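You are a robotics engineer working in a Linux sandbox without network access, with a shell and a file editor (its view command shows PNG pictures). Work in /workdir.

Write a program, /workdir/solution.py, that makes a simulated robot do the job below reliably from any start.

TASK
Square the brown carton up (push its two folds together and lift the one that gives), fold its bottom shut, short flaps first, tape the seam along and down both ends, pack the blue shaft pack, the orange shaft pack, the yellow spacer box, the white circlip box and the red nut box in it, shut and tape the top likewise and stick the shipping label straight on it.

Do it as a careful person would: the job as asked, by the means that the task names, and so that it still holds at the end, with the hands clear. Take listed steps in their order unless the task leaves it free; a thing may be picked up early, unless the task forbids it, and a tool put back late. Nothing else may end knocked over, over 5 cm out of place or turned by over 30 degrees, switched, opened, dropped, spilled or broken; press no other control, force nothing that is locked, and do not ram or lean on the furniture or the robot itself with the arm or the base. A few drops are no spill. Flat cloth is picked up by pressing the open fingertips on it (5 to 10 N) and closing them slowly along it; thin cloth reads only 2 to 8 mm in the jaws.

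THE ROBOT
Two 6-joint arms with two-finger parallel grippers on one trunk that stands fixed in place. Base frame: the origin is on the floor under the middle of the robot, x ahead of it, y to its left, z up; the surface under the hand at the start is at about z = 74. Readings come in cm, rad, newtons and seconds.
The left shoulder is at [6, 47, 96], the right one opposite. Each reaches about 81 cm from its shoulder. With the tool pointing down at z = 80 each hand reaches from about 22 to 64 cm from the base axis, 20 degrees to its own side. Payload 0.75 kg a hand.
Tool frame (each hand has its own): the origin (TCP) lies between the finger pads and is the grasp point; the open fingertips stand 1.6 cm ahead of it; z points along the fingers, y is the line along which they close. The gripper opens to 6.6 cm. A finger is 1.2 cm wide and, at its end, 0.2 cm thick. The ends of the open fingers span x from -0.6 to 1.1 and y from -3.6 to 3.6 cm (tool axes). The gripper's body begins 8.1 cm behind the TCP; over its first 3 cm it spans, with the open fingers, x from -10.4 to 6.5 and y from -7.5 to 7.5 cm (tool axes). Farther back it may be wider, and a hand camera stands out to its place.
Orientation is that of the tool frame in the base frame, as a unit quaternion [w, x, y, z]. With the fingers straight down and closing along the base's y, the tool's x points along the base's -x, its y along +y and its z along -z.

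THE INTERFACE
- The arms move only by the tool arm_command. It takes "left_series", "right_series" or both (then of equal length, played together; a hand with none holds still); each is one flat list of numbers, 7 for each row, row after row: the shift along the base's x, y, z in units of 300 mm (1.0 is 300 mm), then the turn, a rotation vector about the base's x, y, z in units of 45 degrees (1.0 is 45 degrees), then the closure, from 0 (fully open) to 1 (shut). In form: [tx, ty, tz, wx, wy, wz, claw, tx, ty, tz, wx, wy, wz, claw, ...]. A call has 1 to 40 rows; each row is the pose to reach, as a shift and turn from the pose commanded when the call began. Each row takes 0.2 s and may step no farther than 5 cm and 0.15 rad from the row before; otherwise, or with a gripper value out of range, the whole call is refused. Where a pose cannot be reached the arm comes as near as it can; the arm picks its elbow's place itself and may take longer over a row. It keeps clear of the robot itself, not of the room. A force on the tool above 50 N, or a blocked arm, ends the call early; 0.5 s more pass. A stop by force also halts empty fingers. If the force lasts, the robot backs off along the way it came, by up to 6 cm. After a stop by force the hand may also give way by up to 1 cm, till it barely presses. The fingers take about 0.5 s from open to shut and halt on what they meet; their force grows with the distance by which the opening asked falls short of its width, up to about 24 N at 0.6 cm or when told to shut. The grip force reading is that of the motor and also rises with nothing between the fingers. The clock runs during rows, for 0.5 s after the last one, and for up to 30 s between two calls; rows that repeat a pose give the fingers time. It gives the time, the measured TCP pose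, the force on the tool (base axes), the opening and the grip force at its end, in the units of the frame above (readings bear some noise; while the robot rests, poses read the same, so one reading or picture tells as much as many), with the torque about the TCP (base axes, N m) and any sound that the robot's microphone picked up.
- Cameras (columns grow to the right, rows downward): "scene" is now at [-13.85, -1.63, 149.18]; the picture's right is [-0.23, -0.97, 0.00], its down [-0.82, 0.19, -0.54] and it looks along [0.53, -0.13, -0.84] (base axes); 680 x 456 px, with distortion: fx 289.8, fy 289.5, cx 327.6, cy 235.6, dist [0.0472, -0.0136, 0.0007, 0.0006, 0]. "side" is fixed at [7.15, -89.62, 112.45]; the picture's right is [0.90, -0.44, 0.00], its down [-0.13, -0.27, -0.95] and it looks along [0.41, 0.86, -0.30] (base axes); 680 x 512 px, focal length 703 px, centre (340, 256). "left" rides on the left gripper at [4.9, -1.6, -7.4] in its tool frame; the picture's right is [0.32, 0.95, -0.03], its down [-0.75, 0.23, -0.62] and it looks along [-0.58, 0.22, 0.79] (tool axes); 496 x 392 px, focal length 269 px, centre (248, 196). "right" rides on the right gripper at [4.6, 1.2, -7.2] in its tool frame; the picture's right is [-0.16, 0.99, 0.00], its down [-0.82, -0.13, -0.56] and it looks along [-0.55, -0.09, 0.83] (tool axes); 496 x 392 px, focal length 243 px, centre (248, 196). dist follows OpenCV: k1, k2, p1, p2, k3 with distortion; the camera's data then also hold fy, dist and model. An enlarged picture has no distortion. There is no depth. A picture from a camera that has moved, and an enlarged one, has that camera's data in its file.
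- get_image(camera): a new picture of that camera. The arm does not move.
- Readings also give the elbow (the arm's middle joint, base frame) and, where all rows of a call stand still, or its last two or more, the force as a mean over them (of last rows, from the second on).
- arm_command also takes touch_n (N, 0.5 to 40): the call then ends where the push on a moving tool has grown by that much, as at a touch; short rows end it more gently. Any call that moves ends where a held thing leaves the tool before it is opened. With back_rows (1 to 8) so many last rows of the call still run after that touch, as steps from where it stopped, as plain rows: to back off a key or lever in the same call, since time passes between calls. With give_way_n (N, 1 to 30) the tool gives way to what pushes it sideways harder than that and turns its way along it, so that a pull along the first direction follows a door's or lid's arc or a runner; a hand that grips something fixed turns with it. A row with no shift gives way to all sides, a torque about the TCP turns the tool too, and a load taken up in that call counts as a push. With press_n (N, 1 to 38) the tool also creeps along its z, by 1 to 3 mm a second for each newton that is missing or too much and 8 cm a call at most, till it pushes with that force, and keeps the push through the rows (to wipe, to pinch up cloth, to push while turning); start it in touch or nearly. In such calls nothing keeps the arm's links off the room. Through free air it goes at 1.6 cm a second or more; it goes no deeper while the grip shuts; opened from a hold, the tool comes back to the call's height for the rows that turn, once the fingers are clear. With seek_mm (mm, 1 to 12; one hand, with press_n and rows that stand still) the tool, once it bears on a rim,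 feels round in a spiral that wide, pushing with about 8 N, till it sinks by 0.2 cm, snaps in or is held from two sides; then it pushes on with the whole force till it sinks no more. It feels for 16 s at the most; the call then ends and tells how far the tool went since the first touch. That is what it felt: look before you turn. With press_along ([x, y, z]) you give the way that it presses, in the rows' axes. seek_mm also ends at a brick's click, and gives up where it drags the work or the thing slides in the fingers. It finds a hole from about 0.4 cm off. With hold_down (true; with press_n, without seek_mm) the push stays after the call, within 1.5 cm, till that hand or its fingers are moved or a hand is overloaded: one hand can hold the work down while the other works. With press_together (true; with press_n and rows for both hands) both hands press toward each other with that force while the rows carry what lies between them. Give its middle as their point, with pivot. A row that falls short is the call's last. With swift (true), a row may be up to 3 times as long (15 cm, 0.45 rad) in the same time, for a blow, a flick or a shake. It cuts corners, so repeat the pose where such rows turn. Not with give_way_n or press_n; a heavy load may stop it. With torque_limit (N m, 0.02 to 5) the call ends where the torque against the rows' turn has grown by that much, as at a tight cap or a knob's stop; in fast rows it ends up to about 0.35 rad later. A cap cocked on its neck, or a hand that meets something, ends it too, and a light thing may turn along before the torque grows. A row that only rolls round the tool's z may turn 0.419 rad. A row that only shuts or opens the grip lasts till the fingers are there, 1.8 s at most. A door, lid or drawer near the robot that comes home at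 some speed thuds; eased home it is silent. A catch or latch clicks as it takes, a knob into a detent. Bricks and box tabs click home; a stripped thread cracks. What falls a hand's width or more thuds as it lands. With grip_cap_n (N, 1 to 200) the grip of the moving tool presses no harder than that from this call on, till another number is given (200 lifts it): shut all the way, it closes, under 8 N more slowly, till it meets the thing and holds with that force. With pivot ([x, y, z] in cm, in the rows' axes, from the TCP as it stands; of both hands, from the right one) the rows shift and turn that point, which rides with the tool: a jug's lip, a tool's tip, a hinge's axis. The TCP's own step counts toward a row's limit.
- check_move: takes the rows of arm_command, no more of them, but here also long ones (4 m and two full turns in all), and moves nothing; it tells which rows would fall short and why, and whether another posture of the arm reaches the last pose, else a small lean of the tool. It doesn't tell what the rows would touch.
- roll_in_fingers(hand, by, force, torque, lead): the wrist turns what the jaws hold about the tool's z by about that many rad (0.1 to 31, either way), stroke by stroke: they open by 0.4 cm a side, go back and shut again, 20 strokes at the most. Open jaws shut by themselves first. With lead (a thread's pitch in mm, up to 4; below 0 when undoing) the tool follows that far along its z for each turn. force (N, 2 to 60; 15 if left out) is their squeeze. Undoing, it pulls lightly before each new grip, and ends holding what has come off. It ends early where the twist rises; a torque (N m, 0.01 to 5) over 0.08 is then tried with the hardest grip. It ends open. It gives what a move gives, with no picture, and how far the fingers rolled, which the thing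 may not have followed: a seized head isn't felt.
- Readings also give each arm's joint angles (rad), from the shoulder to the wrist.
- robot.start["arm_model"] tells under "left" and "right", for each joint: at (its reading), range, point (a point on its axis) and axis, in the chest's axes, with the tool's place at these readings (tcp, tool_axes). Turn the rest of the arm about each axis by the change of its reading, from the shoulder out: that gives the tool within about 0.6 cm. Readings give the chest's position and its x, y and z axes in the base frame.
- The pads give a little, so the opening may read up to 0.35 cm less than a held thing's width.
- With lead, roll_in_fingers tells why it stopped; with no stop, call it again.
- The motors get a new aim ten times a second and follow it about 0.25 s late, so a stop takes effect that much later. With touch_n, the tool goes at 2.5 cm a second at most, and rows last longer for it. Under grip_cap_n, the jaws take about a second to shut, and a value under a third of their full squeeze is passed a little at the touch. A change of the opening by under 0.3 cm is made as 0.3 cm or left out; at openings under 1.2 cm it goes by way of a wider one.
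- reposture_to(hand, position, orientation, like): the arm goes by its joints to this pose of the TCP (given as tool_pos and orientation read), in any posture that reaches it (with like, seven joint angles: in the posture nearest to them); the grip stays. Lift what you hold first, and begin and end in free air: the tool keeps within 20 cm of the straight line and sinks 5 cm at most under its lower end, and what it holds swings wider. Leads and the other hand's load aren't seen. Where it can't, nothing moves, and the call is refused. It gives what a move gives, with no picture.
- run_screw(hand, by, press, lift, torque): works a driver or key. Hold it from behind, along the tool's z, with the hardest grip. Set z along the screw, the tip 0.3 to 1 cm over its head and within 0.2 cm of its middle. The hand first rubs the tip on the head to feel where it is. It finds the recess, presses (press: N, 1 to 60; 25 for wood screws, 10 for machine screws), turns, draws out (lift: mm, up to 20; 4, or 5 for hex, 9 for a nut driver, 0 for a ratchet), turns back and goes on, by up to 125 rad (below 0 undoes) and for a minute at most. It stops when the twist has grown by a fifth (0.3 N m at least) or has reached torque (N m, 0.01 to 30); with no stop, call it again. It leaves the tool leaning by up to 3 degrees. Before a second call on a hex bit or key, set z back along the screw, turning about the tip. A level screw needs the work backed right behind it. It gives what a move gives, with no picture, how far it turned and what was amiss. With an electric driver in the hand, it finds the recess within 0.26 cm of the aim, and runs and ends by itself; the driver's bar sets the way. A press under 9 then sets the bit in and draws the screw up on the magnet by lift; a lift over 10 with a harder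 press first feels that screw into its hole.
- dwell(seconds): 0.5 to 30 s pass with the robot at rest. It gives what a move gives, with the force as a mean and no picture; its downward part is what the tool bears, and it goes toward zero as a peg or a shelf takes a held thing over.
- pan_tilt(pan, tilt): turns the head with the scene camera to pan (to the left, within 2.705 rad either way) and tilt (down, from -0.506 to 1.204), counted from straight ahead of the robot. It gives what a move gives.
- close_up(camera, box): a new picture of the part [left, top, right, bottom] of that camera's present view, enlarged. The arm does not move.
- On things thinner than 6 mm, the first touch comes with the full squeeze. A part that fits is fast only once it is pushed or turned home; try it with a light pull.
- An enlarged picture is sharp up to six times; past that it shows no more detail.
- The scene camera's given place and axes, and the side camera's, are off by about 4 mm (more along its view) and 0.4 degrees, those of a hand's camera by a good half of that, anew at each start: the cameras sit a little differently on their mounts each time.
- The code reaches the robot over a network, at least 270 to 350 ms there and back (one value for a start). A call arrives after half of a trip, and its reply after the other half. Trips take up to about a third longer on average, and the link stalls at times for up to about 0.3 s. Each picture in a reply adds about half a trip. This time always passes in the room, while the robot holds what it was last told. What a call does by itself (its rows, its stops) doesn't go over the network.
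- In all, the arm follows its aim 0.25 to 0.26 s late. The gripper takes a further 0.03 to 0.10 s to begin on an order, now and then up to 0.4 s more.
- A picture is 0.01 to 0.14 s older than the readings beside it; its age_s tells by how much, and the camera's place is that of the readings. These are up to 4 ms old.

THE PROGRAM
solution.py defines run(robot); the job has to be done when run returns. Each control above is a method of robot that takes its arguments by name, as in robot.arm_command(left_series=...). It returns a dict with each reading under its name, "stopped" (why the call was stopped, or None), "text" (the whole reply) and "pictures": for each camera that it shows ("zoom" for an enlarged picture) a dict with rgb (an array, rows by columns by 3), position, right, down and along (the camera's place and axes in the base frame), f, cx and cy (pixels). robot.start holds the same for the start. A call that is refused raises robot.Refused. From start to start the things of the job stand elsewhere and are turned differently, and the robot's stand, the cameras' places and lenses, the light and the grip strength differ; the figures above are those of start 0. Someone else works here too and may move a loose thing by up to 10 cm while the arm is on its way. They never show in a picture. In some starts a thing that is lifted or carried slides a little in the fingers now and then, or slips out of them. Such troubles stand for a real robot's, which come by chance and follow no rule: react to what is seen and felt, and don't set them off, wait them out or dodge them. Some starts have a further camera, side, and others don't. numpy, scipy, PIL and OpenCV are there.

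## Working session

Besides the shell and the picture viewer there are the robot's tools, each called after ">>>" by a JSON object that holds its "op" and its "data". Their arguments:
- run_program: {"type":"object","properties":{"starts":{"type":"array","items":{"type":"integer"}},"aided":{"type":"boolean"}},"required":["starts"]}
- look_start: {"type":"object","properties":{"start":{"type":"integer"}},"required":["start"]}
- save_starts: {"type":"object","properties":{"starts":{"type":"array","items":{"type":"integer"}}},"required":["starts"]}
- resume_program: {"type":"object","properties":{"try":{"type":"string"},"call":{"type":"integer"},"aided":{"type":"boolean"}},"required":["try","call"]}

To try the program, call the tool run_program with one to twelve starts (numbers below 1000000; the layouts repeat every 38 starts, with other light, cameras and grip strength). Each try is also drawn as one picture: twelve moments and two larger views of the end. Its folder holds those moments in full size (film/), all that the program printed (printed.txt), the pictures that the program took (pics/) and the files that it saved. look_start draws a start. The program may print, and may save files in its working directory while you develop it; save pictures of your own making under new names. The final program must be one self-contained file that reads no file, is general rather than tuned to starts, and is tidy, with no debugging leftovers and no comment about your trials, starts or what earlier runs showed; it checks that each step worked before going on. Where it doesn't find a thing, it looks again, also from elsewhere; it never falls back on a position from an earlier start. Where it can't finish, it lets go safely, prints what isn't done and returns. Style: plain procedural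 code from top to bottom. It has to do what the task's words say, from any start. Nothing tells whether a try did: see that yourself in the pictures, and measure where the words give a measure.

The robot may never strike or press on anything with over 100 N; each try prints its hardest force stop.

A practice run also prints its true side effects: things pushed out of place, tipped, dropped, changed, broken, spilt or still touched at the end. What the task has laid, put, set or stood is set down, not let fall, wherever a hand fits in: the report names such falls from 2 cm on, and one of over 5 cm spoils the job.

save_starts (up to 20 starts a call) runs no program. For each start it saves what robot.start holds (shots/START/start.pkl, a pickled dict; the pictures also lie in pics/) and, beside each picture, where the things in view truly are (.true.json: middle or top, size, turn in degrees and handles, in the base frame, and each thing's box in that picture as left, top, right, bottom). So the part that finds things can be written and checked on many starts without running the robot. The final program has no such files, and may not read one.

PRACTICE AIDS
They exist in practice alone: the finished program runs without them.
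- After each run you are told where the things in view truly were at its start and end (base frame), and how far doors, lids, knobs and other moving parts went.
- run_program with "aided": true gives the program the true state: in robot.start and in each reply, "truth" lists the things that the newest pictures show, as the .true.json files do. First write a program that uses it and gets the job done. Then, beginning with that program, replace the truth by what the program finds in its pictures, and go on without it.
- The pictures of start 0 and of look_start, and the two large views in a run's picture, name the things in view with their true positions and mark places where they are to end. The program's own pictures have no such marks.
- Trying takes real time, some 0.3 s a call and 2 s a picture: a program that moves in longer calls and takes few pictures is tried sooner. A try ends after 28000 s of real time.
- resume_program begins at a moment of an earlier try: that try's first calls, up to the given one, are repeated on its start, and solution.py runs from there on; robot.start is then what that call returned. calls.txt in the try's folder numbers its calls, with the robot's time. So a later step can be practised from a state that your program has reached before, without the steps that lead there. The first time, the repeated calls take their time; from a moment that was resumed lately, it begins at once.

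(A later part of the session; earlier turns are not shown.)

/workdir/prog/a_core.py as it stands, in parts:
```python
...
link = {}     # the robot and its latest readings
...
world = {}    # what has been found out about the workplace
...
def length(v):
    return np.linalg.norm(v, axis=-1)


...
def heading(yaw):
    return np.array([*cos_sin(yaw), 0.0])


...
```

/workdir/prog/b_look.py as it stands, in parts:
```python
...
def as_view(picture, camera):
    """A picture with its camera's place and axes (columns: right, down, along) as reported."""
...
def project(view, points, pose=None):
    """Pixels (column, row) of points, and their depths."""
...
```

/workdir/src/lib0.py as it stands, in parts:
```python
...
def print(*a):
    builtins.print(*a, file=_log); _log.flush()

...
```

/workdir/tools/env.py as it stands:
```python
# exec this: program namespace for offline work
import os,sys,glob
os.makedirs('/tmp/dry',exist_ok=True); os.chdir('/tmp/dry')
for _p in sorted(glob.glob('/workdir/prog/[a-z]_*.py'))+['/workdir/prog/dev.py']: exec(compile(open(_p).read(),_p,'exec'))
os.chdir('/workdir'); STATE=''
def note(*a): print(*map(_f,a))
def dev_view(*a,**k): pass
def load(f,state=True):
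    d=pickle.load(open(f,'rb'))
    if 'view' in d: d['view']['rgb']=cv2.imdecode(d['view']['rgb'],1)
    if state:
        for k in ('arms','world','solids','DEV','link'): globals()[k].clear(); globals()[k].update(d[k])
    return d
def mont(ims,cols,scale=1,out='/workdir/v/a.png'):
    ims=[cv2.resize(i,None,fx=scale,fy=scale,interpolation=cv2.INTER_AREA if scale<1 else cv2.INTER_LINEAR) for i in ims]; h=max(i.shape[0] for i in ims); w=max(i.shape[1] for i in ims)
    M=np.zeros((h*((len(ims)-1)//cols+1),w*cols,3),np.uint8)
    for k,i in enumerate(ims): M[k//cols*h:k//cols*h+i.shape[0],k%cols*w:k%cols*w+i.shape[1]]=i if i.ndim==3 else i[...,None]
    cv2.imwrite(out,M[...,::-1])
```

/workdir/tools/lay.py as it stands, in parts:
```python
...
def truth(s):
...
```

View /workdir/v/a.png

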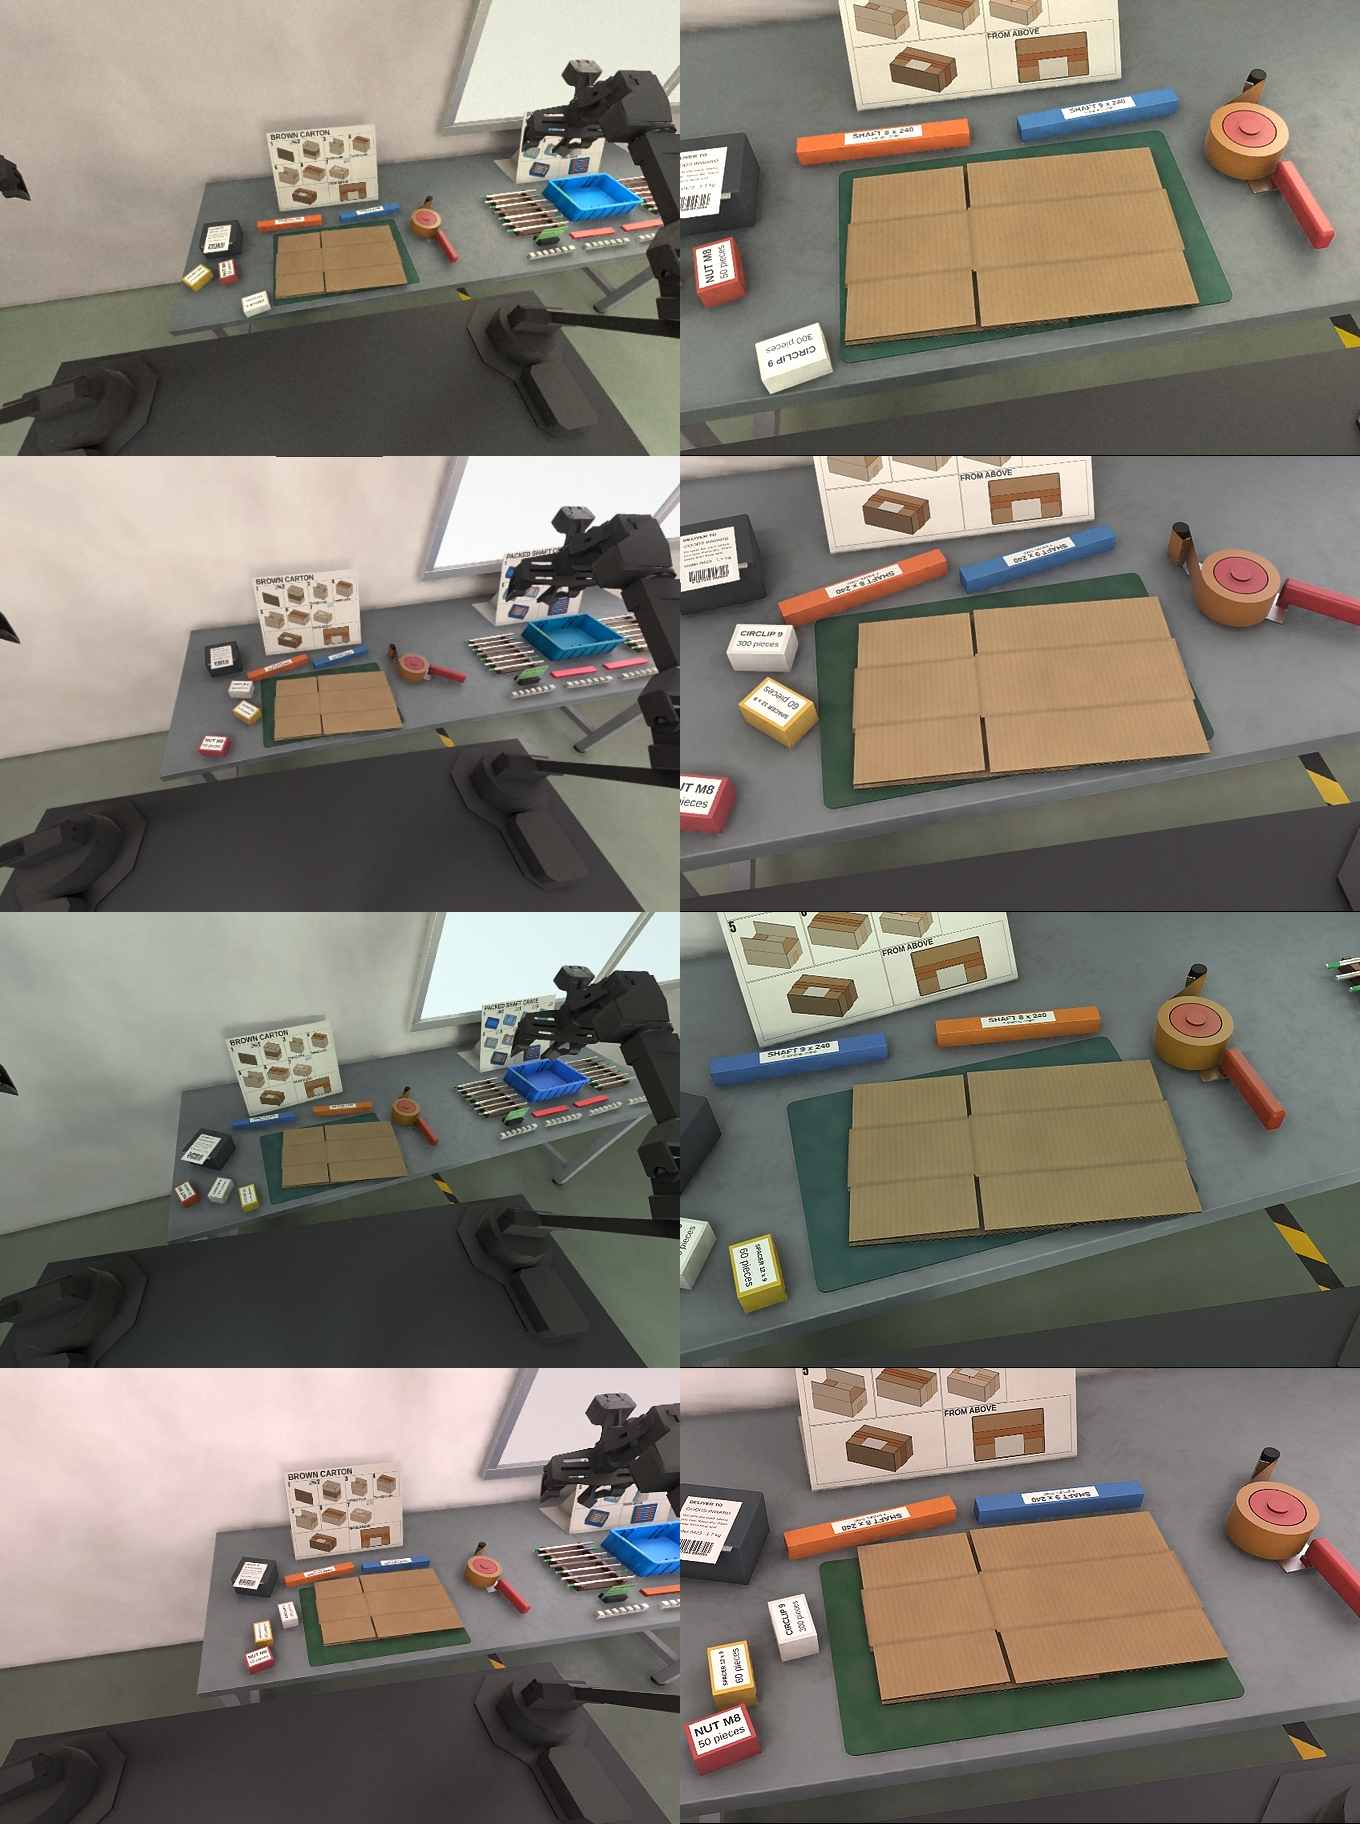

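```bash
cd /workdir && cat > tools/plot.py <<'E'
import numpy as np,cv2
def scatter(groups,xr,yr,size=600,step=None):
    im=np.full((size,size,3),255,np.uint8); P=lambda x,y:(int((x-xr[0])/(xr[1]-xr[0])*size),int((yr[1]-y)/(yr[1]-yr[0])*size))
    for x in np.linspace(*xr,11): cv2.line(im,P(x,yr[0]),P(x,yr[1]),(225,)*3); cv2.putText(im,f'{x:.3g}',(P(x,0)[0],size-4),0,0.35,(0,0,0))
    for y in np.linspace(*yr,11): cv2.line(im,P(xr[0],y),P(xr[1],y),(225,)*3); cv2.putText(im,f'{y:.3g}',(2,P(0,y)[1]),0,0.35,(0,0,0))
    for pts,c in groups:
        for x,y in pts: cv2.circle(im,P(x,y),2,c,-1)
    return im
E
cat > /tmp/a.py <<'E'
exec(open('/workdir/tools/env.py').read())
sys.path.insert(0,'/workdir/tools'); from lay import truth; from plot import scatter
G={}; ims=[]
for s in range(38):
    st=pickle.load(open(f'shots/{s}/start.pkl','rb')); link['readings']=st; world['camera']=np.zeros(6); v=as_view(st['pictures']['scene'],'scene'); T=truth(s)
    L=np.log(v['rgb'].astype(np.float32)+8); z=T['blue shaft pack']['centre'][2]-1.4
    px=project(v,np.array([[x,y,z] for x in range(30,70,1) for y in range(-70,40,1)]))[0].round().astype(int).clip(0,[679,455]); S=L[px[:,1],px[:,0]]
    S=S[(np.ptp(S,axis=1)<0.25)]; S=S[S.mean(1)>np.percentile(S.mean(1),50)]; grey=np.median(S,0); L=L-grey
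    G.setdefault('table',[]).append(np.r_[np.exp(grey)-8])
    for n,t in T.items():
        if 'box' in n or 'pack' in n or n in('brown carton','shipping label'):
            a=heading(t['yaw']); b=np.cross(Z,a); sz=t.get('size',[27,10,.4]); c=np.array(t['centre'])
            p=project(v,np.array([c+i*a*sz[0]/2+j*b*sz[1]/2+k*Z*sz[2]/2 for i in(-1,1) for j in(-1,1) for k in(-1,1)]))[0]
            m=np.zeros(L.shape[:2],np.uint8); cv2.fillConvexPoly(m,cv2.convexHull(np.int32(p)),1); S=L[m>0]
            if len(S)<20: continue
            if 'white' in n or 'label' in n: G.setdefault(n,[]).append([np.exp(grey.mean())-8,np.percentile(S.mean(1),75)]); continue
            sat=np.ptp(S,axis=1)
            if np.percentile(sat,60)<0.3: continue
            for lo,hi in ((60,75),(85,95)): G.setdefault(n,[]).append(S[(sat>=np.percentile(sat,lo))&(sat<=np.percentile(sat,hi))].mean(0))
col={'brown carton':(150,110,60),'blue shaft pack':(0,0,255),'orange shaft pack':(255,130,0),'yellow spacer box':(200,200,0),'red nut box':(255,0,0)}
ab=lambda S:np.c_[S[:,0]-S[:,1],S[:,1]-S[:,2]]
pol=lambda P:np.c_[np.degrees(np.arctan2(P[:,1],P[:,0])),length(P)]
mont([scatter([(ab(np.array(G[n])),c) for n,c in col.items()],(-1,1.5),(-1,1.5),480),scatter([(pol(ab(np.array(G[n]))),c) for n,c in col.items()],(-30,120),(0,1.5),480),scatter([(G['white circlip box'],(0,0,0)),(G['shipping label'],(255,0,255))],(50,200),(0,1),480)],3)
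print(np.array(G['table']).round().tolist())
E
python3 /tmp/a.py
```

```text
[[169.0, 166.0, 164.0], [123.0, 121.0, 121.0], [123.0, 128.0, 137.0], [126.0, 125.0, 125.0], [141.0, 135.0, 136.0], [111.0, 109.0, 108.0], [120.0, 127.0, 125.0], [121.0, 121.0, 136.0], [148.0, 152.0, 154.0], [115.0, 118.0, 126.0], [75.0, 82.0, 87.0], [132.0, 125.0, 121.0], [149.0, 135.0, 142.0], [120.0, 132.0, 136.0], [84.0, 82.0, 82.0], [135.0, 140.0, 139.0], [169.0, 180.0, 175.0], [120.0, 125.0, 131.0], [151.0, 162.0, 165.0], [122.0, 124.0, 121.0], [132.0, 133.0, 123.0], [115.0, 124.0, 120.0], [123.0, 133.0, 129.0], [108.0, 106.0, 99.0], [107.0, 109.0, 102.0], [141.0, 132.0, 132.0], [146.0, 140.0, 148.0], [121.0, 121.0, 114.0], [105.0, 100.0, 101.0], [151.0, 162.0, 164.0], [123.0, 129.0, 118.0], [104.0, 106.0, 111.0], [106.0, 104.0, 106.0], [128.0, 125.0, 133.0], [151.0, 153.0, 163.0], [143.0, 137.0, 151.0], [158.0, 149.0, 154.0], [140.0, 144.0, 153.0]]
```

View /workdir/v/a.png

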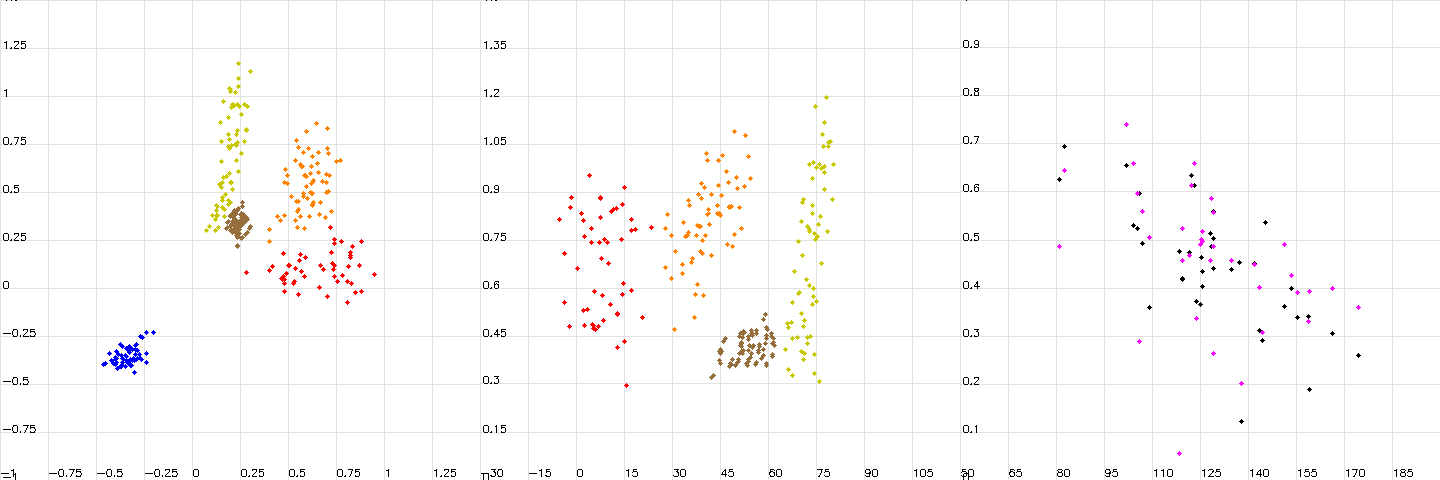

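```bash
cd /workdir && cat src/steps.py; for e in 23 24 38 39 44 49 50; do echo "#### e$e"; cat exp/e$e.py; done; grep -n "^def " src/lib0.py
```

```text
SG={'left':1,'right':-1}
def see():
    image('scene'); angles(); return frame()
def turn_one(M1,yaw):
    M,u,w=see()
    def hold(M,u,up,claw):
        w=np.cross(Z,u); return tip_at(M+13.7*u+(9+up)*Z,tool(lean(w,15),x=-w),claw)
    enter('right',[hold(M,u,7,0.2),hold(M,u,0,0.2),hold(M1,rot(Z,yaw)@-Y,0,1)])
    go(right=hold(M,u,0,0.2),step=2); go(right=(None,None,1),hold=3)
    y0=np.degrees(np.arctan2(u[0],-u[1])); M1=np.array([M1[0],M1[1],M[2]])
    go(right=[hold(M+(M1-M)*t,rot(Z,y0+(yaw-y0)*t)@-Y,0.3,1) for t in np.linspace(0,1,7)],step=1.5,turn=0.08); see()
    go(right=(None,None,0.4),hold=2); go(right=(want('right')+7*Z,))
def shut():
    M,u,w=see()
    def push(h,ang,r,out=0,up=0):
        i=SG[h]*u; R=tool(lean(i,50),x=-Z); c,s=cs(ang)
        return tip_at(M-i*13.7+4.7*Z+r*(c*Z+s*i)+0.6*(s*Z-c*i)-out*i+up*Z,R,0.2)
    def fork(h,ro,wd,up,back=0):
        i=SG[h]*u; o=SG[h]*w; cd,sd=cs(28); z=cd*i-sd*Z; t=sd*i+cd*Z; c,s=cs(ro); n=c*o+s*t
        R=tool(z,x=s*o-c*t)
        return tip_at(M-(13.7+back)*i+3.2*o+(4.9+1.9+up)*Z+4.5*z+n*wd/2,R,claw_for(wd))
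    def both(f,l,**kw): go(**{h:[f(h,*x) for x in l] for h in HANDS},**kw)
    for h in HANDS: enter(h,[push(h,0,11,2),push(h,0,5.5,2),push(h,110,5)]+[fork(h,*x) for x in [(15,6.6,4,6),(15,6.6,-1),(75,6.6,-1),(75,2.5,-1),(75,5,0,8)]])
    both(push,[(0,5.5,2)]); both(push,[(a,5.5) for a in range(0,106,15)]+[(113,5.5)],step=1.2); see()
    both(push,[(80,5.5),(45,5.5),(45,5.5,7)]); M,u,w=see()
    both(fork,[(15,6.6,4,7),(15,6.6,4)]); both(fork,[(15,6.6,-1)],step=1); see()
    both(fork,[(a,6.6,-1) for a in (30,45,60,75)],step=1)
    both(fork,[(75,4,-0.8),(75,2.5,-0.8)],step=0.3,hold=1); show(); see()
    go(left=[fork('left',75,6.6,-0.8)],hold=1); go(left=[fork('left',75,6.6,0.9),fork('left',75,6.6,0.9,8)],step=1.5)
    M2,u2,w2=see()
    def near(tw,tz,wd,uu=-7):
        R=tool(lean(u2,45),y=w2)
        return tip_at(M2+uu*u2-tw*w2+(5.1+tz)*Z-wd/2*R[:,1]-0.6*R[:,0],R,claw_for(wd))
    go(left=(want('left')+12*Z,)); enter('left',[near(-6,10,6.6),near(-3.4,-1,6.6)]); go(left=near(-6,5,6.6))
    go(left=[near(-4.5,3.6,6.6),near(-3.3,2.2,6.6)],step=1); see()
    go(right=[fork('right',75,4.5,-0.8)],hold=1); go(right=[fork('right',75,4.5,0.2),fork('right',75,4.5,0.8,4),fork('right',75,4.5,1.1,7)],step=1)
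    go(left=[near(-2.6,0.5,5.2),near(-2,-1.5,4)],step=0.6,hold=2); show('',['left']); see()
    go(right=(want('right')+10*Z-10*w,))
LAM=33
def take_gun():
    g=S['truth']['red tape gun']; C=np.array(g['centre']); a=rot(Z,g['yaw'])@X; b=np.cross(a,Z)
    R=tool(lean(a,LAM),x=-a); p=tip_at(C-3.4*a+1.8*b-2.1*Z,R)[0]
    swing('right',(p+12*Z,R,0.2),0); swing('right',(p,R),step=1.5,hold=1); go(right=(None,None,1.0),hold=3); show('',['right']); image('right')
    p,R=pose('right'); F=np.column_stack([a,b,-Z]); S['gun']=(F.T@(p-(C+14.5*a+5.15*b)),F.T@R); S['gunhome']=(p,R)
    swing('right',(p+12*Z,R),0,step=1.5); go(right=(p+25*Z,R))
def gun_at(M,u,uu,z,ph):
    w=np.cross(Z,u); c,s=cs(ph); F=np.column_stack([s*u-c*Z,-c*u-s*Z,w])
    return (M+uu*u+z*Z+F@S['gun'][0],F@S['gun'][1])
def gun_rep(tag,M,u):
    w=np.cross(Z,u); image('scene'); g=S['truth']['red tape gun']; C=np.array(g['centre']); d=unit(np.array(g['handles'][0])-C)
    ax=unit(w-d*(w@d)); a=-rot(ax,10.4)@d; r=C+14.5*a+5.15*np.cross(ax,a); p,R=pose('right'); pc,Rc=S['want']['right']; B=np.array([u,w,Z])
    print(S['n'],tag,'roller',B@(r-M),'phi',np.degrees(np.arctan2(a@u,-a[2])).round(1),'side',np.degrees(a@w).round(1),'dp',B@(p-pc),'dR',(B@np.degrees(rotvec(R@Rc.T))).round(1),'w',width('right'),'carton',B@(frame()[0]-M))
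def yaw_of(u): return np.degrees(np.arctan2(u[0],-u[1]))
def reach_ok(h,p,R,far=58.8):
    return np.linalg.norm(p-R[:,2]*WRIST-shoulder(h))<far and max([margin(q) for q in ik_all(h,p,R)]+[-1])>0.05
def shift(M1,yaw):
    M,u,w=see(); y0=yaw_of(u); M1=np.array([M1[0],M1[1],M[2]])
    def hold(h,M,yaw,up,claw):
        u=rot(Z,yaw)@-Y; w=np.cross(Z,u); return tip_at(M-SG[h]*13.7*u+(9.5+up)*Z-0.9*SG[h]*u,tool(lean(SG[h]*u,12+up),x=-w),claw)
    def both(l,**kw): go(**{h:[hold(h,*x) for x in l] for h in HANDS},**kw)
    for h in HANDS: P=[hold(h,M,y0,7,0.1),hold(h,M,y0,0,0.1),hold(h,M1,yaw,0,1)]; swing(h,P[0],branch(h,P))
    both([(M,y0,0,0.1)],step=2); both([(M,y0,0,1)],hold=3)
    both([(M+(M1-M)*t,y0+(yaw-y0)*t,0.8,1) for t in np.linspace(0,1,7)]+[(M1,yaw,0,1)],step=1.5,turn=0.08); show(); see()
    both([(M1,yaw,0,0.3)],hold=2); both([(M1,yaw,7,0.3)])
def splay(deg=42):
    M,u,w=see()
    def both(f,l,**kw): go(**{h:[f(h,*x) for x in l] for h in HANDS},**kw)
    def short(h,ang,up=0):
        o=-SG[h]*u; c,s=cs(ang); return tip_at(M+13.2*o+(4.7+up)*Z+6*(c*Z+s*o),tool(lean(-o,10),x=-w),1)
    both(short,[(-25,5),(-25,)]); both(short,[(a,) for a in (0,15,30,deg)],step=1,hold=1); see(); both(short,[(0,),(-15,5)]); M,u,w=see()
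    def long(h,ang,up=0):
        o=SG[h]*w; c,s=cs(ang); return tip_at(M+7.6*o+(5.1+up)*Z+6*(c*Z+s*o),tool(lean(SG[h]*u+0.3*w,38),x=-SG[h]*u),1)
    for h in HANDS: P=[long(h,-20,6),long(h,deg)]; swing(h,P[0],branch(h,P))
    both(long,[(-20,)]); both(long,[(a,) for a in (0,15,30,deg)],step=1,hold=1); see(); image('side'); both(long,[(0,),(0,6)])
    go(**{h:(want(h)-SG[h]*u*22+6*Z,) for h in HANDS}); see()
def pack(name,uu,ww,floor):
    M,u,w=see(); t=S['truth'][name]; C=np.array(t['centre']); a0=rot(Z,t['yaw'])@X; L,W,H=t['size']; opts=[]
    for h in HANDS:
        d=unit((C-shoulder(h))*[1,1,0])
        for a in (a0,-a0):
            b=np.cross(Z,a); b=b*np.sign(b@d)
            for ga in (0,10,20,30):
                for be in range(0,31,5):
                    R=rot(np.cross(-Z,b),be)@tool(lean(a,ga),x=-a)
                    g=tip_at(C+(H/2-1.6)*Z+0.7*cs(be)[1]*b,R)
                    if reach_ok(h,*g[:2]): opts.append((1.5*be+ga-5*a@d+np.linalg.norm(C-shoulder(h))/10,h,ga,be,a,b,g))
    _,h,ga,be,a,b,(p,R,_)=min(opts,key=lambda o:o[0]); print(name,h,ga,be); i=SG[h]*u
    gp=max(min(ga,15),0) if L>15 else (20 if uu*SG[h]>0 else -10 if uu*SG[h]<0 else 5)
    tl=np.degrees(np.arcsin(ww/9.7))
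    while True:
        Rp=rot(np.cross(-Z,w),tl)@tool(lean(i,gp),x=-i); pp=tip_at(M+uu*u+ww*w+(floor+H-1.6+0.3)*Z,Rp)[0]
        if reach_ok(h,pp,Rp): break
        gp+=2
    for gu in range(max(gp,10),60,3):
        Ru=tool(lean(i,gu),x=-i); pu=tip_at(M+uu*0.5*u+(13.1+H+1)*Z,Ru)[0]
        if reach_ok(h,pu,Ru): break
    print('place lean',gp,gu)
    op=claw_for(min(W+2.4,6.6)); back=-unit((C-shoulder(h))*[1,1,0]); lo=p.copy(); p=p-0.4*Z
    while np.linalg.norm((lo-R[:,2]*WRIST-shoulder(h))[:2])>52: lo=lo+0.5*unit(back-X)
    hi=lo+(pu[2]-p[2])*Z; load={h:(6 if L>15 else 0)*Z}
    while not reach_ok(h,hi,R): hi=hi+back
    P=[(hi,R,op),(p-4*R[:,2],R),(p,R),(hi,R),(pu,Ru),(pp,Rp)]; swing(h,P[0],branch(h,P))
    go(**{h:P[1:3]},step=2,hold=1); image(h); go(**{h:(None,None,1)},hold=5,opts=dict(grip_cap_n=20 if L>15 else 12)); show('grip',[h]); image(h); thing(name)
    go(**{h:(lo,)},step=1.5); go(**{h:[(lo+4*Z,),(hi,)]},step=2,opts=dict(push=load)); image(h); show('up',[h]); thing(name); go(**{h:(pu,Ru)},step=2); image('side'); image(h); thing(name)
    go(**{h:[(pp+5*Z-ww*w*0.3,Rp),(pp,Rp)]},step=1.2,hold=1,opts=dict(push={h:load[h]*0.5})); show('down',[h]); image(h); thing(name); image('side'); see()
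    go(**{h:(None,None,claw_for(W+1))},hold=2,opts=dict(push={h:0*Z})); go(**{h:[(pp+5*Z-ww*w*0.3,Rp),(pu,Ru),(pu-20*i,Ru)]},step=2); image('scene'); thing(name); ckpt(name)
#### e23
def square():
    call('pan_tilt',pan=-0.1,tilt=0.85); image('scene')
    c=S['truth']['brown carton']; C=np.array(c['centre']); C[2]-=0.2
    u=rot(Z,c['yaw'])@X; w=np.cross(Z,u)
    S.update(C=C,u=u,w=w)
    def RL(t): return tool(lean(u,t),x=u)
    def RR(t): return tool(lean(-u,t),x=-u)
    pl=C-15.0*u; pr=C+31*u
    go(left=[tip_at(pl+12*Z,RL(22),0.5),tip_at(pl+2*Z,RL(22))],right=[tip_at(pr+12*Z,RR(22),0.5),tip_at(pr+2*Z,RR(22))],step=3)
    go(left=tip_at(pl-0.2*Z,RL(22)),right=tip_at(pr-0.2*Z,RR(22)),step=0.6); gap('down')
    zr=tip('right')[2]-C[2]; zl=tip('left')[2]-C[2]
    go(right=tip_at(pr+(zr+0.5)*Z,RR(22)),left=tip_at(pl+(zl+0.1)*Z,RL(22)))
    go(right=(want('right')-2*u,),left=(want('left')+2*u,),step=0.5); gap('push')
    H=C+((tip('right')-C)@u-16.4)*u+(zr+0.23)*Z
    go(right=(want('right')-0.5*u+4*Z,),step=0.5); gap('lift')
    l0,r0=want('left'),want('right'); ckpt()
    for k in range(1,6):
        if wall()>8: break
        go(right=(r0-0.7*k*u,),left=(l0+0.5*k*u,),step=0.5); gap('push')
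    else: return
    go(right=(r0,),left=(l0,),step=0.5)
    def arc(ph,dz=0.6):
        c,s=cs(ph); R=RR(22)
        return tip_at(H+u*(16*c-0.4-1.1*max(c,0))+Z*(16-dz)*s-0.6*R[:,0],R)
    l0=want('left')
    go(right=[arc(p) for p in range(20,46,5)],step=1)
    go(right=[arc(p) for p in range(50,76,5)],left=[(l0-u*k/6,) for k in range(6)],step=1); gap('75')
    l0=tip('left')
    go(left=[tip_at(l0+0.8*Z+0.2*u,RL(22)),tip_at(l0+0.8*Z+0.2*u,RL(32))],step=1)
    go(right=[arc(p,0.8) for p in range(80,91,5)],step=1); gap('90')
    go(left=[(want('left')+1*Z-2*u,),(want('left')+25*Z-12*u,),(want('left')+30*Z-25*u,)])
    if wall()<60: return
    go(right=[arc(p,0.8) for p in range(95,136,5)],step=1); wall()
    go(right=[arc(p,0.2) for p in range(130,104,-5)],step=1)
    go(right=(want('right')+3*Z,)); go(right=(want('right')+10*Z+10*u,)); wall(); ckpt()
    return True
def run(robot):
    begin(robot)
    if not square(): return
    z0=S['C'][2]
    c=S['truth']['brown carton']; u=rot(Z,c['yaw'])@X; w=np.cross(Z,u)
    M=np.array(c['centre'])+8.2*Z+0.8*u
    sg={'left':1,'right':-1}
    def hold(h,M,a,e,d):
        Q=rot(u,a); i=sg[h]*u; co,si=cs(e); R=Q@tool(i*co+w*si,x=-w)
        return tip_at(M+Q@(3.0*Z+0.55*w)-i*(13.9+d+0.6*abs(si)),R,0.15)
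    def both(l,**kw): go(**{h:[hold(h,*x) for x in l] for h in HANDS},**kw)
    def sq(): return sum(-(pose(h)[0]-want(h))@u*sg[h] for h in HANDS)/2
    def rep(a): s=sq(); print(a,'sq',s.round(2),'contact',(d+s).round(2)); wall(); return s
    for h in HANDS: move(h,hold(h,M+18*Z,0,22,6),0)
    d=-1.0
    both([(M,0,22,4),(M,0,22,1)]); both([(M,0,22,d)],step=0.6); d-=1.2-rep('sq')
    both([(M,0,22,d)],step=0.6)
    ckpt()
    M1=np.array([36,M[1]-4,M[2]+8.5])
    both([(M+4*Z,0,22,d),(M1,0,22,d)],step=1.5); rep('lift')
    for a in (30,60,90):
        both([(M1,-a+15,22,d),(M1,-a,22,d)],turn=0.09); s=rep(a)
        if s<0.5: return
        d-=1.2-s
    M2=M1.copy(); M2[2]=z0+13.2
    both([(M2,-90,22,d)],step=1); rep('down')
    both([(M2,-90,22,3)],step=0.7); wall(); image('side')
    ckpt()
#### e24
def run(robot):
    begin(robot); cal20(); wall()
    z0=S['C'][2]
    c=S['truth']['brown carton']; u=rot(Z,c['yaw'])@X; w=np.cross(Z,u)
    M=np.array(c['centre'])+8.2*Z+0.6*u
    sg={'left':1,'right':-1}
    def hold(h,M,a,back,claw,yaw=0):
        Q=rot(Z,yaw)@rot(u,a); i=sg[h]*u; R=tool(lean(w,62),x=-Z)
        return tip_at(M+Q@(-9.0*w+1.5*Z-i*13.7-R[:,2]*back),Q@R,claw)
    def both(l,**kw): go(**{h:[hold(h,*x) for x in l] for h in HANDS},**kw)
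    go(right=(want('right')+12*u+3*Z,))
    for h in HANDS: move(h,hold(h,M+14*Z-sg[h]*6*u,0,8,0.2),0)
    both([(M+6*Z,0,8,0.2),(M,0,6,0.2),(M,0,0,0.2)],step=2)
    both([(M,0,0,1)],hold=3); show('pinch'); wall(); image('side'); ckpt()
    M1=np.array([35,-2,M[2]+8.5])
    both([(M+4*Z,0,0,1),(M+8*Z,-25,0,1),(M1,-50,0,1)],step=1.5,turn=0.09); show(); wall(); image('side')
    both([(M1,-90,0,1,3)],step=1.5,turn=0.09); show(); wall(); image('side')
    M2=M1.copy(); M2[2]=z0+13.2
    both([(M2,-90,0,1,3)],step=1); show(); wall(); image('side')
    S['M']=M2
    ckpt()
#### e38
def press(h,F):
    for k in range(6):
        if force(h)[2]>F: break
        go(**{h:(want(h)-min(2,(F+3-force(h)[2])/6)*Z,)},step=0.7)
    show('press',[h])
def run(robot):
    begin(robot); M,u=S['M'],S['u']; w=np.cross(Z,u); G["dryframe"]=(M,u,w)
    def gun(*a): return gun_at(M-0.5*w,u,*a)
    press('left',28); M,u,w=see()
    go(right=gun(15,1,-25),step=1)
    for uu in np.arange(14,11.9,-0.5):
        if 'rip' in go(right=gun(uu,1,-25),step=0.5)['text'].split('heard')[-1][:20]: break
    uu-=0.6; go(right=gun(uu,1,-25),step=0.5); gun_rep('in',M,u)
    go(right=gun(uu,5.6,-25),step=0.6); gun_rep('up',M,u)
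    go(right=[gun(uu,6.6,-20),gun(12,6.8,-15),gun(11,5.6,-14),gun(10,5.0,-14)],step=0.5); gun_rep('corner',M,u)
    go(right=gun(-1,5.0,-14),step=1); gun_rep('top',M,u)
    R=tool(lean(u-w,45),y=u+w)
    go(left=[(want('left')+10*Z,),tip_at(M-12*u+16*w+12*Z,R,1)],step=2); ckpt()
    go(right=gun(-5,5.0,-14),step=1)
    go(right=gun(-5,9.3,-14),step=1); swing('right',gun(-5,9.3,0),1,pivot=-S['gun'][1].T@S['gun'][0]); gun_rep('swapped',M,u); print(joints('right'))
    go(right=[gun(-5,5,0),gun(-12,5,0)],step=1); gun_rep('top',M,u); image('side'); ckpt()
    go(left=[tip_at(M-4*u+12*w+8*Z,R,1),tip_at(M-4*u+5.5*w+7*Z,R,1),tip_at(M-4*u+5.5*w+4*Z,R,1)],step=1.5); press('left',28); gun_rep('held',M,u); image('side'); ckpt()
    for a in [(-12,5.3,45),(-13.8,5.3,55),(-13.2,4,65),(-12.6,3.5,68),(-12.6,1,68)]:
        go(right=gun(*a),step=0.6,turn=0.06); gun_rep('last',M,u)
    zoom('side',M-14*u+5*Z,15)
    go(right=gun(-19,1,68),step=1); gun_rep('off',M,u); zoom('side',M-10*u+5*Z,15); ckpt()
#### e39
def run(robot):
    begin(robot); M,u=S['M'],S['u']; w=np.cross(Z,u); G["dryframe"]=(M,u,w)
    M,u,w=see(); dw=-0.5
    def gun(*a): return gun_at(M+dw*w,u,*a)
    go(right=gun(-5,5.0,-14),step=1)
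    go(right=gun(-5,9.3,-14),step=1); dw=0.3; swing('right',gun(-5.5,9.3,0),1,pivot=-S['gun'][1].T@S['gun'][0])
    go(right=[gun(-5.5,5,0),gun(-8,5,0)],step=1); gun_rep('top',M,u)
    R=tool(lean(u-w,50),y=u+w)
    go(left=[tip_at(M-3*u+12*w+8*Z,R,1),tip_at(M-3*u+5.5*w+7*Z,R,1),tip_at(M-3*u+5.5*w+5.6*Z,R,1)],step=1.5); lean_on(left=-25*Z); show(); gun_rep('held',M,u); ckpt()
    M,u,w=frame(); dw=0.9
    for a in [(-12,5.2,30),(-14,5.3,50),(-15.3,5.8,62),(-15,4.6,66),(-13.3,4.4,68),(-13.3,1,68)]:
        go(right=gun(*a),step=0.6,turn=0.08); gun_rep('last',M,u)
    image('side')
    go(right=gun(-20,1,68),step=1); gun_rep('off',M,u); lean_on(left=0*Z); go(left=[(want('left')+10*Z+5*w,),([35,25,112],DOWN)])
    go(right=gun(-20,12,60)); zoom('scene',M,20); ckpt()
    p,R=S['gunhome']; go(right=gun(-8,14,10)); swing('right',(p+33*Z,R),0); swing('right',(p+12*Z,R),0); swing('right',(p+0.8*Z,R),1,step=1.5)
    go(right=(None,None,0.2),hold=2); swing('right',(p+14*Z,R),0); go(right=(p+30*Z,)); see(); thing('red tape gun'); ckpt()
#### e44
def run(robot):
    begin(robot); M,u=S['M'],S['u']; w=np.cross(Z,u); G["dryframe"]=(M,u,w)
    M,u,w=see(); z0=M[2]-13.1; y0=np.degrees(np.arctan2(u[0],-u[1]))
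    def hold(h,A,yaw,dip,roll,out=0):
        u=rot(Z,yaw)@-Y; i=SG[h]*u; R=rot(u,roll+(20 if h=='left' else 0))@tool(lean(i,90-dip),x=Z)
        return tip_at(A-i*(13.9+out+0.6*abs(cs(dip)[1])),R,0)
    def both(l,**kw): go(**{h:[hold(h,*x) for x in l] for h in HANDS},**kw)
    def carry(l):
        u=rot(Z,l[-1][1])@-Y; both(l,step=1.5,turn=0.1,opts=dict(push={h:SG[h]*u*18 for h in HANDS})); image('scene'); a=l[-1]; c=S['truth']['brown carton']; Q=rot(u,a[3]); w1=Q@np.cross(Z,u)
        slip=np.array([u,w1,Q@Z])@(np.array(c['centre'])+8.2*w1-1.5*Q@Z-a[0])
        print(a[2:],c['n']==S['n'],'slip',slip,'defl',[float(((pose(h)[0]-want(h))@u).round(2)) for h in HANDS],'F',[float((force(h)@u).round(1)) for h in HANDS])
    A=M+2.5*Z; B=np.array([39,-15,A[2]])
    for h in HANDS: P=[hold(h,*x) for x in [(A+14*Z,y0,-40,180,3),(A,y0,-15,180),(B,30,-15,180),(B+12*Z,30,-30,180,3)]]; swing(h,P[0],branch(h,P))
    both([(A,y0,-15,180,2),(A,y0,-15,180)]); lean_on(**{h:SG[h]*u*18 for h in HANDS}); carry([(A+Z,y0,-15,180),(B+Z,30,-15,180),(B,30,-15,180)]); lean_on(left=0*Z,right=0*Z); both([(B,30,-15,180,3),(B+12*Z,30,-30,180,3)])
    G["dryframe"]=(B-2.5*Z,rot(Z,30)@-Y,rot(Z,30)@X)
    M,u,w=see(); y0=np.degrees(np.arctan2(u[0],-u[1])); ckpt()
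    A=M-1.5*Z; C=np.array([41,-15,z0+5.3+1.5]); L=[]
    for r in range(0,181,10):
        c,s=cs(r); p=A+(C-A)*r/180; p[2]=z0+min(2.5+(11.6 if c>0 else 6.8)*abs(c)+20*s,21)
        L.append((p+3*s*Y,y0+(25-y0)*r/180-10*s,17*c,r))
    for h in HANDS: P=[hold(h,*x) for x in [(A+14*Z,y0,25,0,3),(A,y0,17,0)]+L]; swing(h,P[0],branch(h,P))
    both([(A,y0,17,0,2),(A,y0,17,0)],step=1.5); lean_on(**{h:SG[h]*u*18 for h in HANDS}); image('side'); ckpt()
    for k in range(0,19,4): carry(L[k:k+4]); image('side')
    carry([(C,25,-17,180)])
    lean_on(left=0*Z,right=0*Z); both([(C+Z,25,-25,180,2)],step=1); go(**{h:(want(h)+17*Z,) for h in HANDS}); M,u,w=see(); ckpt()
#### e49
def lab(tag):
    for k,t in S['truth'].items():
        if 'label' in k and 'feeder' not in k and t['n']==S['n']: print(S['n'],tag,{a:b for a,b in t.items() if a not in('box','n')})
def run(robot):
    begin(robot); M,u=S['M'],S['u']; w=np.cross(Z,u); G["dryframe"]=(M,u,w); h='left'
    t=S['truth']['shipping label']; C=np.array(t['centre']); a=rot(Z,t['yaw'])@Y; E=C-5.7*a; print(t, S['truth']['label feeder'])
    zoom('side',E,7)
    R=tool(lean(a,65),y=Z); p=tip_at(E+1.6*a,R)[0]
    P=[(p-4*a+14*Z,R,0.6),(p-4*a,R),(p,R),(p+12*Z,R)]; swing(h,P[0],branch(h,P))
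    go(left=P[1:3],step=1.5,hold=1); show('',[h]); zoom('side',E,7); image(h); lab('at')
    go(left=(None,None,1),hold=4); show('',[h]); zoom('side',E,7); lab('pinch'); ckpt()
    for d in (-a+Z,-2*a+3*Z,-4*a+6*Z,-6*a+12*Z):
        go(left=(p+d,),step=0.7); show('',[h]); zoom('side',C+d/2,10); lab('lift')
    image(h); ckpt()
#### e50
def lab(tag):
    M,u=S['M'],S['u']; w=np.cross(Z,u)
    for k,t in S['truth'].items():
        if 'label' in k and 'feeder' not in k and t['n']==S['n']: print(S['n'],tag,np.array([u,w,Z])@(t['centre']-M),t['yaw'],t['tilt'],t['foot_top_z']-M[2],'carton',S['truth']['brown carton']['centre'],S['truth']['brown carton']['yaw'])
def run(robot):
    begin(robot); M,u=S['M'],S['u']; w=np.cross(Z,u); G["dryframe"]=(M,u,w); h='left'; T=M+5.35*Z
    zoom('side',[78,-12,80],12)
    def L(uu,z,dip,claw=1): return tip_at(T+uu*u+3*w+z*Z,tool(lean(u,90-dip),y=Z),claw)
    def Rr(uu,z,claw=0.4,ww=3): return tip_at(T+uu*u+ww*w+z*Z,tool(lean(-u,30),x=u),claw)
    def pic(t): zoom('side',T+3*w,11); lab(t)
    swing(h,L(-3,12,40)); pic('above')
    go(left=L(-3,7,45),step=1); pic('touch')
    go(left=L(-3.6,4,45),step=0.7); pic('4')
    go(left=L(-3.6,2,45),step=0.7); pic('2'); ckpt()
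    P=[Rr(9,12),Rr(4.3,0)]; swing('right',P[0],branch('right',P)); go(right=[Rr(4.6,2),Rr(4.3,0.2)],step=1.5); lean_on(right=-8*Z); show(); pic('press')
    go(left=L(-3.6,2,45,0.75),hold=3); pic('open')
    go(left=L(-6.5,3.5,45,0.75),step=0.5); pic('back')
    go(left=L(-12,8,45,0.75),step=1); pic('away'); lean_on(right=0*Z); go(right=Rr(8,10)); pic('free'); zoom('scene',T,16); ckpt()
9:def unit(v):
11:def rot(axis, deg): return Rot.from_rotvec(unit(axis) * np.radians(deg)).as_matrix()
12:def rotvec(R): return Rot.from_matrix(R).as_rotvec()
13:def from_quat(q): return Rot.from_quat([q[1], q[2], q[3], q[0]]).as_matrix()
14:def to_quat(R):
16:def tool(z, x=None, y=None):
22:def call(name, **kw):
28:def read_pose(h):
30:def cal(h): return S.get('cal', {}).get(h, np.zeros(11))
31:def true_fk(h, q):
34:def pose(h): return true_fk(h, joints(h))
35:def ik_all(h, p, R):
38:def set_cal(**c):
42:def force(h): return np.array(S['read'][h + '_wrist_force'])
43:def width(h): return S['read'][h + '_width']
44:def begin(robot):
59:def ckpt(name=''):
61:def interp(a, b, t):
63:def lag(h, q, way):
68:def bend(h, q, F):
72:def play(paths, push={}, **kw):
114:def go(step=3.0, turn=0.13, hold=0, opts=None, **goals):
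130:def show(tag='', hands=HANDS):
134:def project(cam, p):
141:def image(c):
145:def zoom(c, p, half):
151:def angles(tag=''):
155:def tip_at(p, R, claw=None): return (np.asarray(p, float) - R @ TIP, R, claw)
156:def tip(h):
160:def print(*a):
163:def kin(h):
166:def joints(h): return np.array(S['read'][h + '_joint angles'])[[0, 1, 3, 4, 5, 6]]
167:def thing(n):
173:def shoulder(h): return np.array([6.0, -47.0 * SIDE[h], 96.0])
174:def rz(a): return np.array([[np.cos(a), -np.sin(a), 0], [np.sin(a), np.cos(a), 0], [0, 0, 1]])
175:def ry(a): return np.array([[np.cos(a), 0, np.sin(a)], [0, 1, 0], [-np.sin(a), 0, np.cos(a)]])
176:def fk(h, q, links=False):
183:def ik_nominal(h, p, R):
191:def margin(q): return min((q - LIMITS[:, 0]).min(), (LIMITS[:, 1] - q).min())
192:def ik_near(h, p, R, q0):
195:def goj(h, p, R, claw=None, flip=0, via=(), **kw):
203:def fine(h, p, n=2):
207:def cs(deg): return np.cos(np.radians(deg)), np.sin(np.radians(deg))
208:def lean(d, deg):
211:def want(h): return S['want'][h][0]
212:def wall():
219:def gap(tag):
223:def best(h,p,R):
226:def move(h,g,flip=None):
228:def cal20(): set_cal(left=[1.32,0.2,0.19,-4.29,0.58,1.42,0.26,-0.39,0.11,0.22,-0.23],right=[0.08,0.33,0.33,-0.54,-0.22,-0.5,0.02,0.09,0.23,0.31,-0.24])
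229:def frame():
236:def claw_for(wd): return 1-wd/6.6
237:def branch(h,path):
248:def enter(h,path): move(h,path[0],branch(h,path))
250:def peek(h,eye,target):
253:def gun_now():
257:def place_arm(h,q,p,pivot):
264:def swing(h,g,flip=None,step=2.5,pivot=np.zeros(3),**kw):
268:def lean_on(n=5,**F):
271:def body_gap(h,q):
```

```bash
cd /workdir && cat > /tmp/a.py <<'E'
exec(open('/workdir/tools/env.py').read())
ims=[]
for t in ('tapegun','shippinglabel','circlipbox'):
    for f in sorted(glob.glob(f'runs/061_start*/view_*{t}.pkl'))[:3]:
        d=load(f); ims.append(d['view']['rgb'])
        if t=='tapegun': print(f,d['DEV']['truth']['red tape gun'],d['DEV']['truth']['blue shaft pack']['foot_top_z'])
        if t=='shippinglabel': print(d['DEV']['truth']['shipping label'],d['DEV']['truth'].get('label feeder'))
    while len(ims)%3: ims.append(ims[0]*0)
mont(ims,3,0.7)
E
python3 /tmp/a.py
```

```text
runs/061_start27/view_0008_tapegun.pkl {'name': 'red tape gun', 'centre': [45.0, -59.3, 76.5], 'size': [30.7, 12.5, 5.8], 'yaw': 68.0, 'tilt': 0, 'foot_top_z': [73.6, 79.4], 'handles': [[43.2, -68.6, 76.5]], 'n': 8} [73.6, 76.4]
{'name': 'shipping label', 'centre': [58.6, 33.3, 82.4], 'size': [7.6, 11.4, 0.0], 'yaw': -98.0, 'tilt': 0, 'foot_top_z': [82.4, 82.5], 'n': 11} {'name': 'label feeder', 'centre': [61.2, 32.9, 78.7], 'size': [12.0, 11.8, 7.5], 'yaw': -98.0, 'tilt': 0, 'foot_top_z': [74.9, 82.4], 'n': 2}
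{'name': 'shipping label', 'centre': [54.1, 31.2, 81.2], 'size': [7.6, 11.4, 0.0], 'yaw': -89.0, 'tilt': 0, 'foot_top_z': [81.1, 81.3], 'n': 11} {'name': 'label feeder', 'centre': [56.7, 31.2, 77.4], 'size': [12.0, 11.8, 7.5], 'yaw': -89.0, 'tilt': 0, 'foot_top_z': [73.7, 81.2], 'n': 2}
{'name': 'shipping label', 'centre': [50.6, 33.3, 80.8], 'size': [7.6, 11.4, 0.0], 'yaw': -114.0, 'tilt': 0, 'foot_top_z': [80.7, 80.9], 'n': 11} {'name': 'label feeder', 'centre': [53.0, 32.2, 77.0], 'size': [12.0, 11.8, 7.5], 'yaw': -114.0, 'tilt': 0, 'foot_top_z': [73.3, 80.8], 'n': 2}
```

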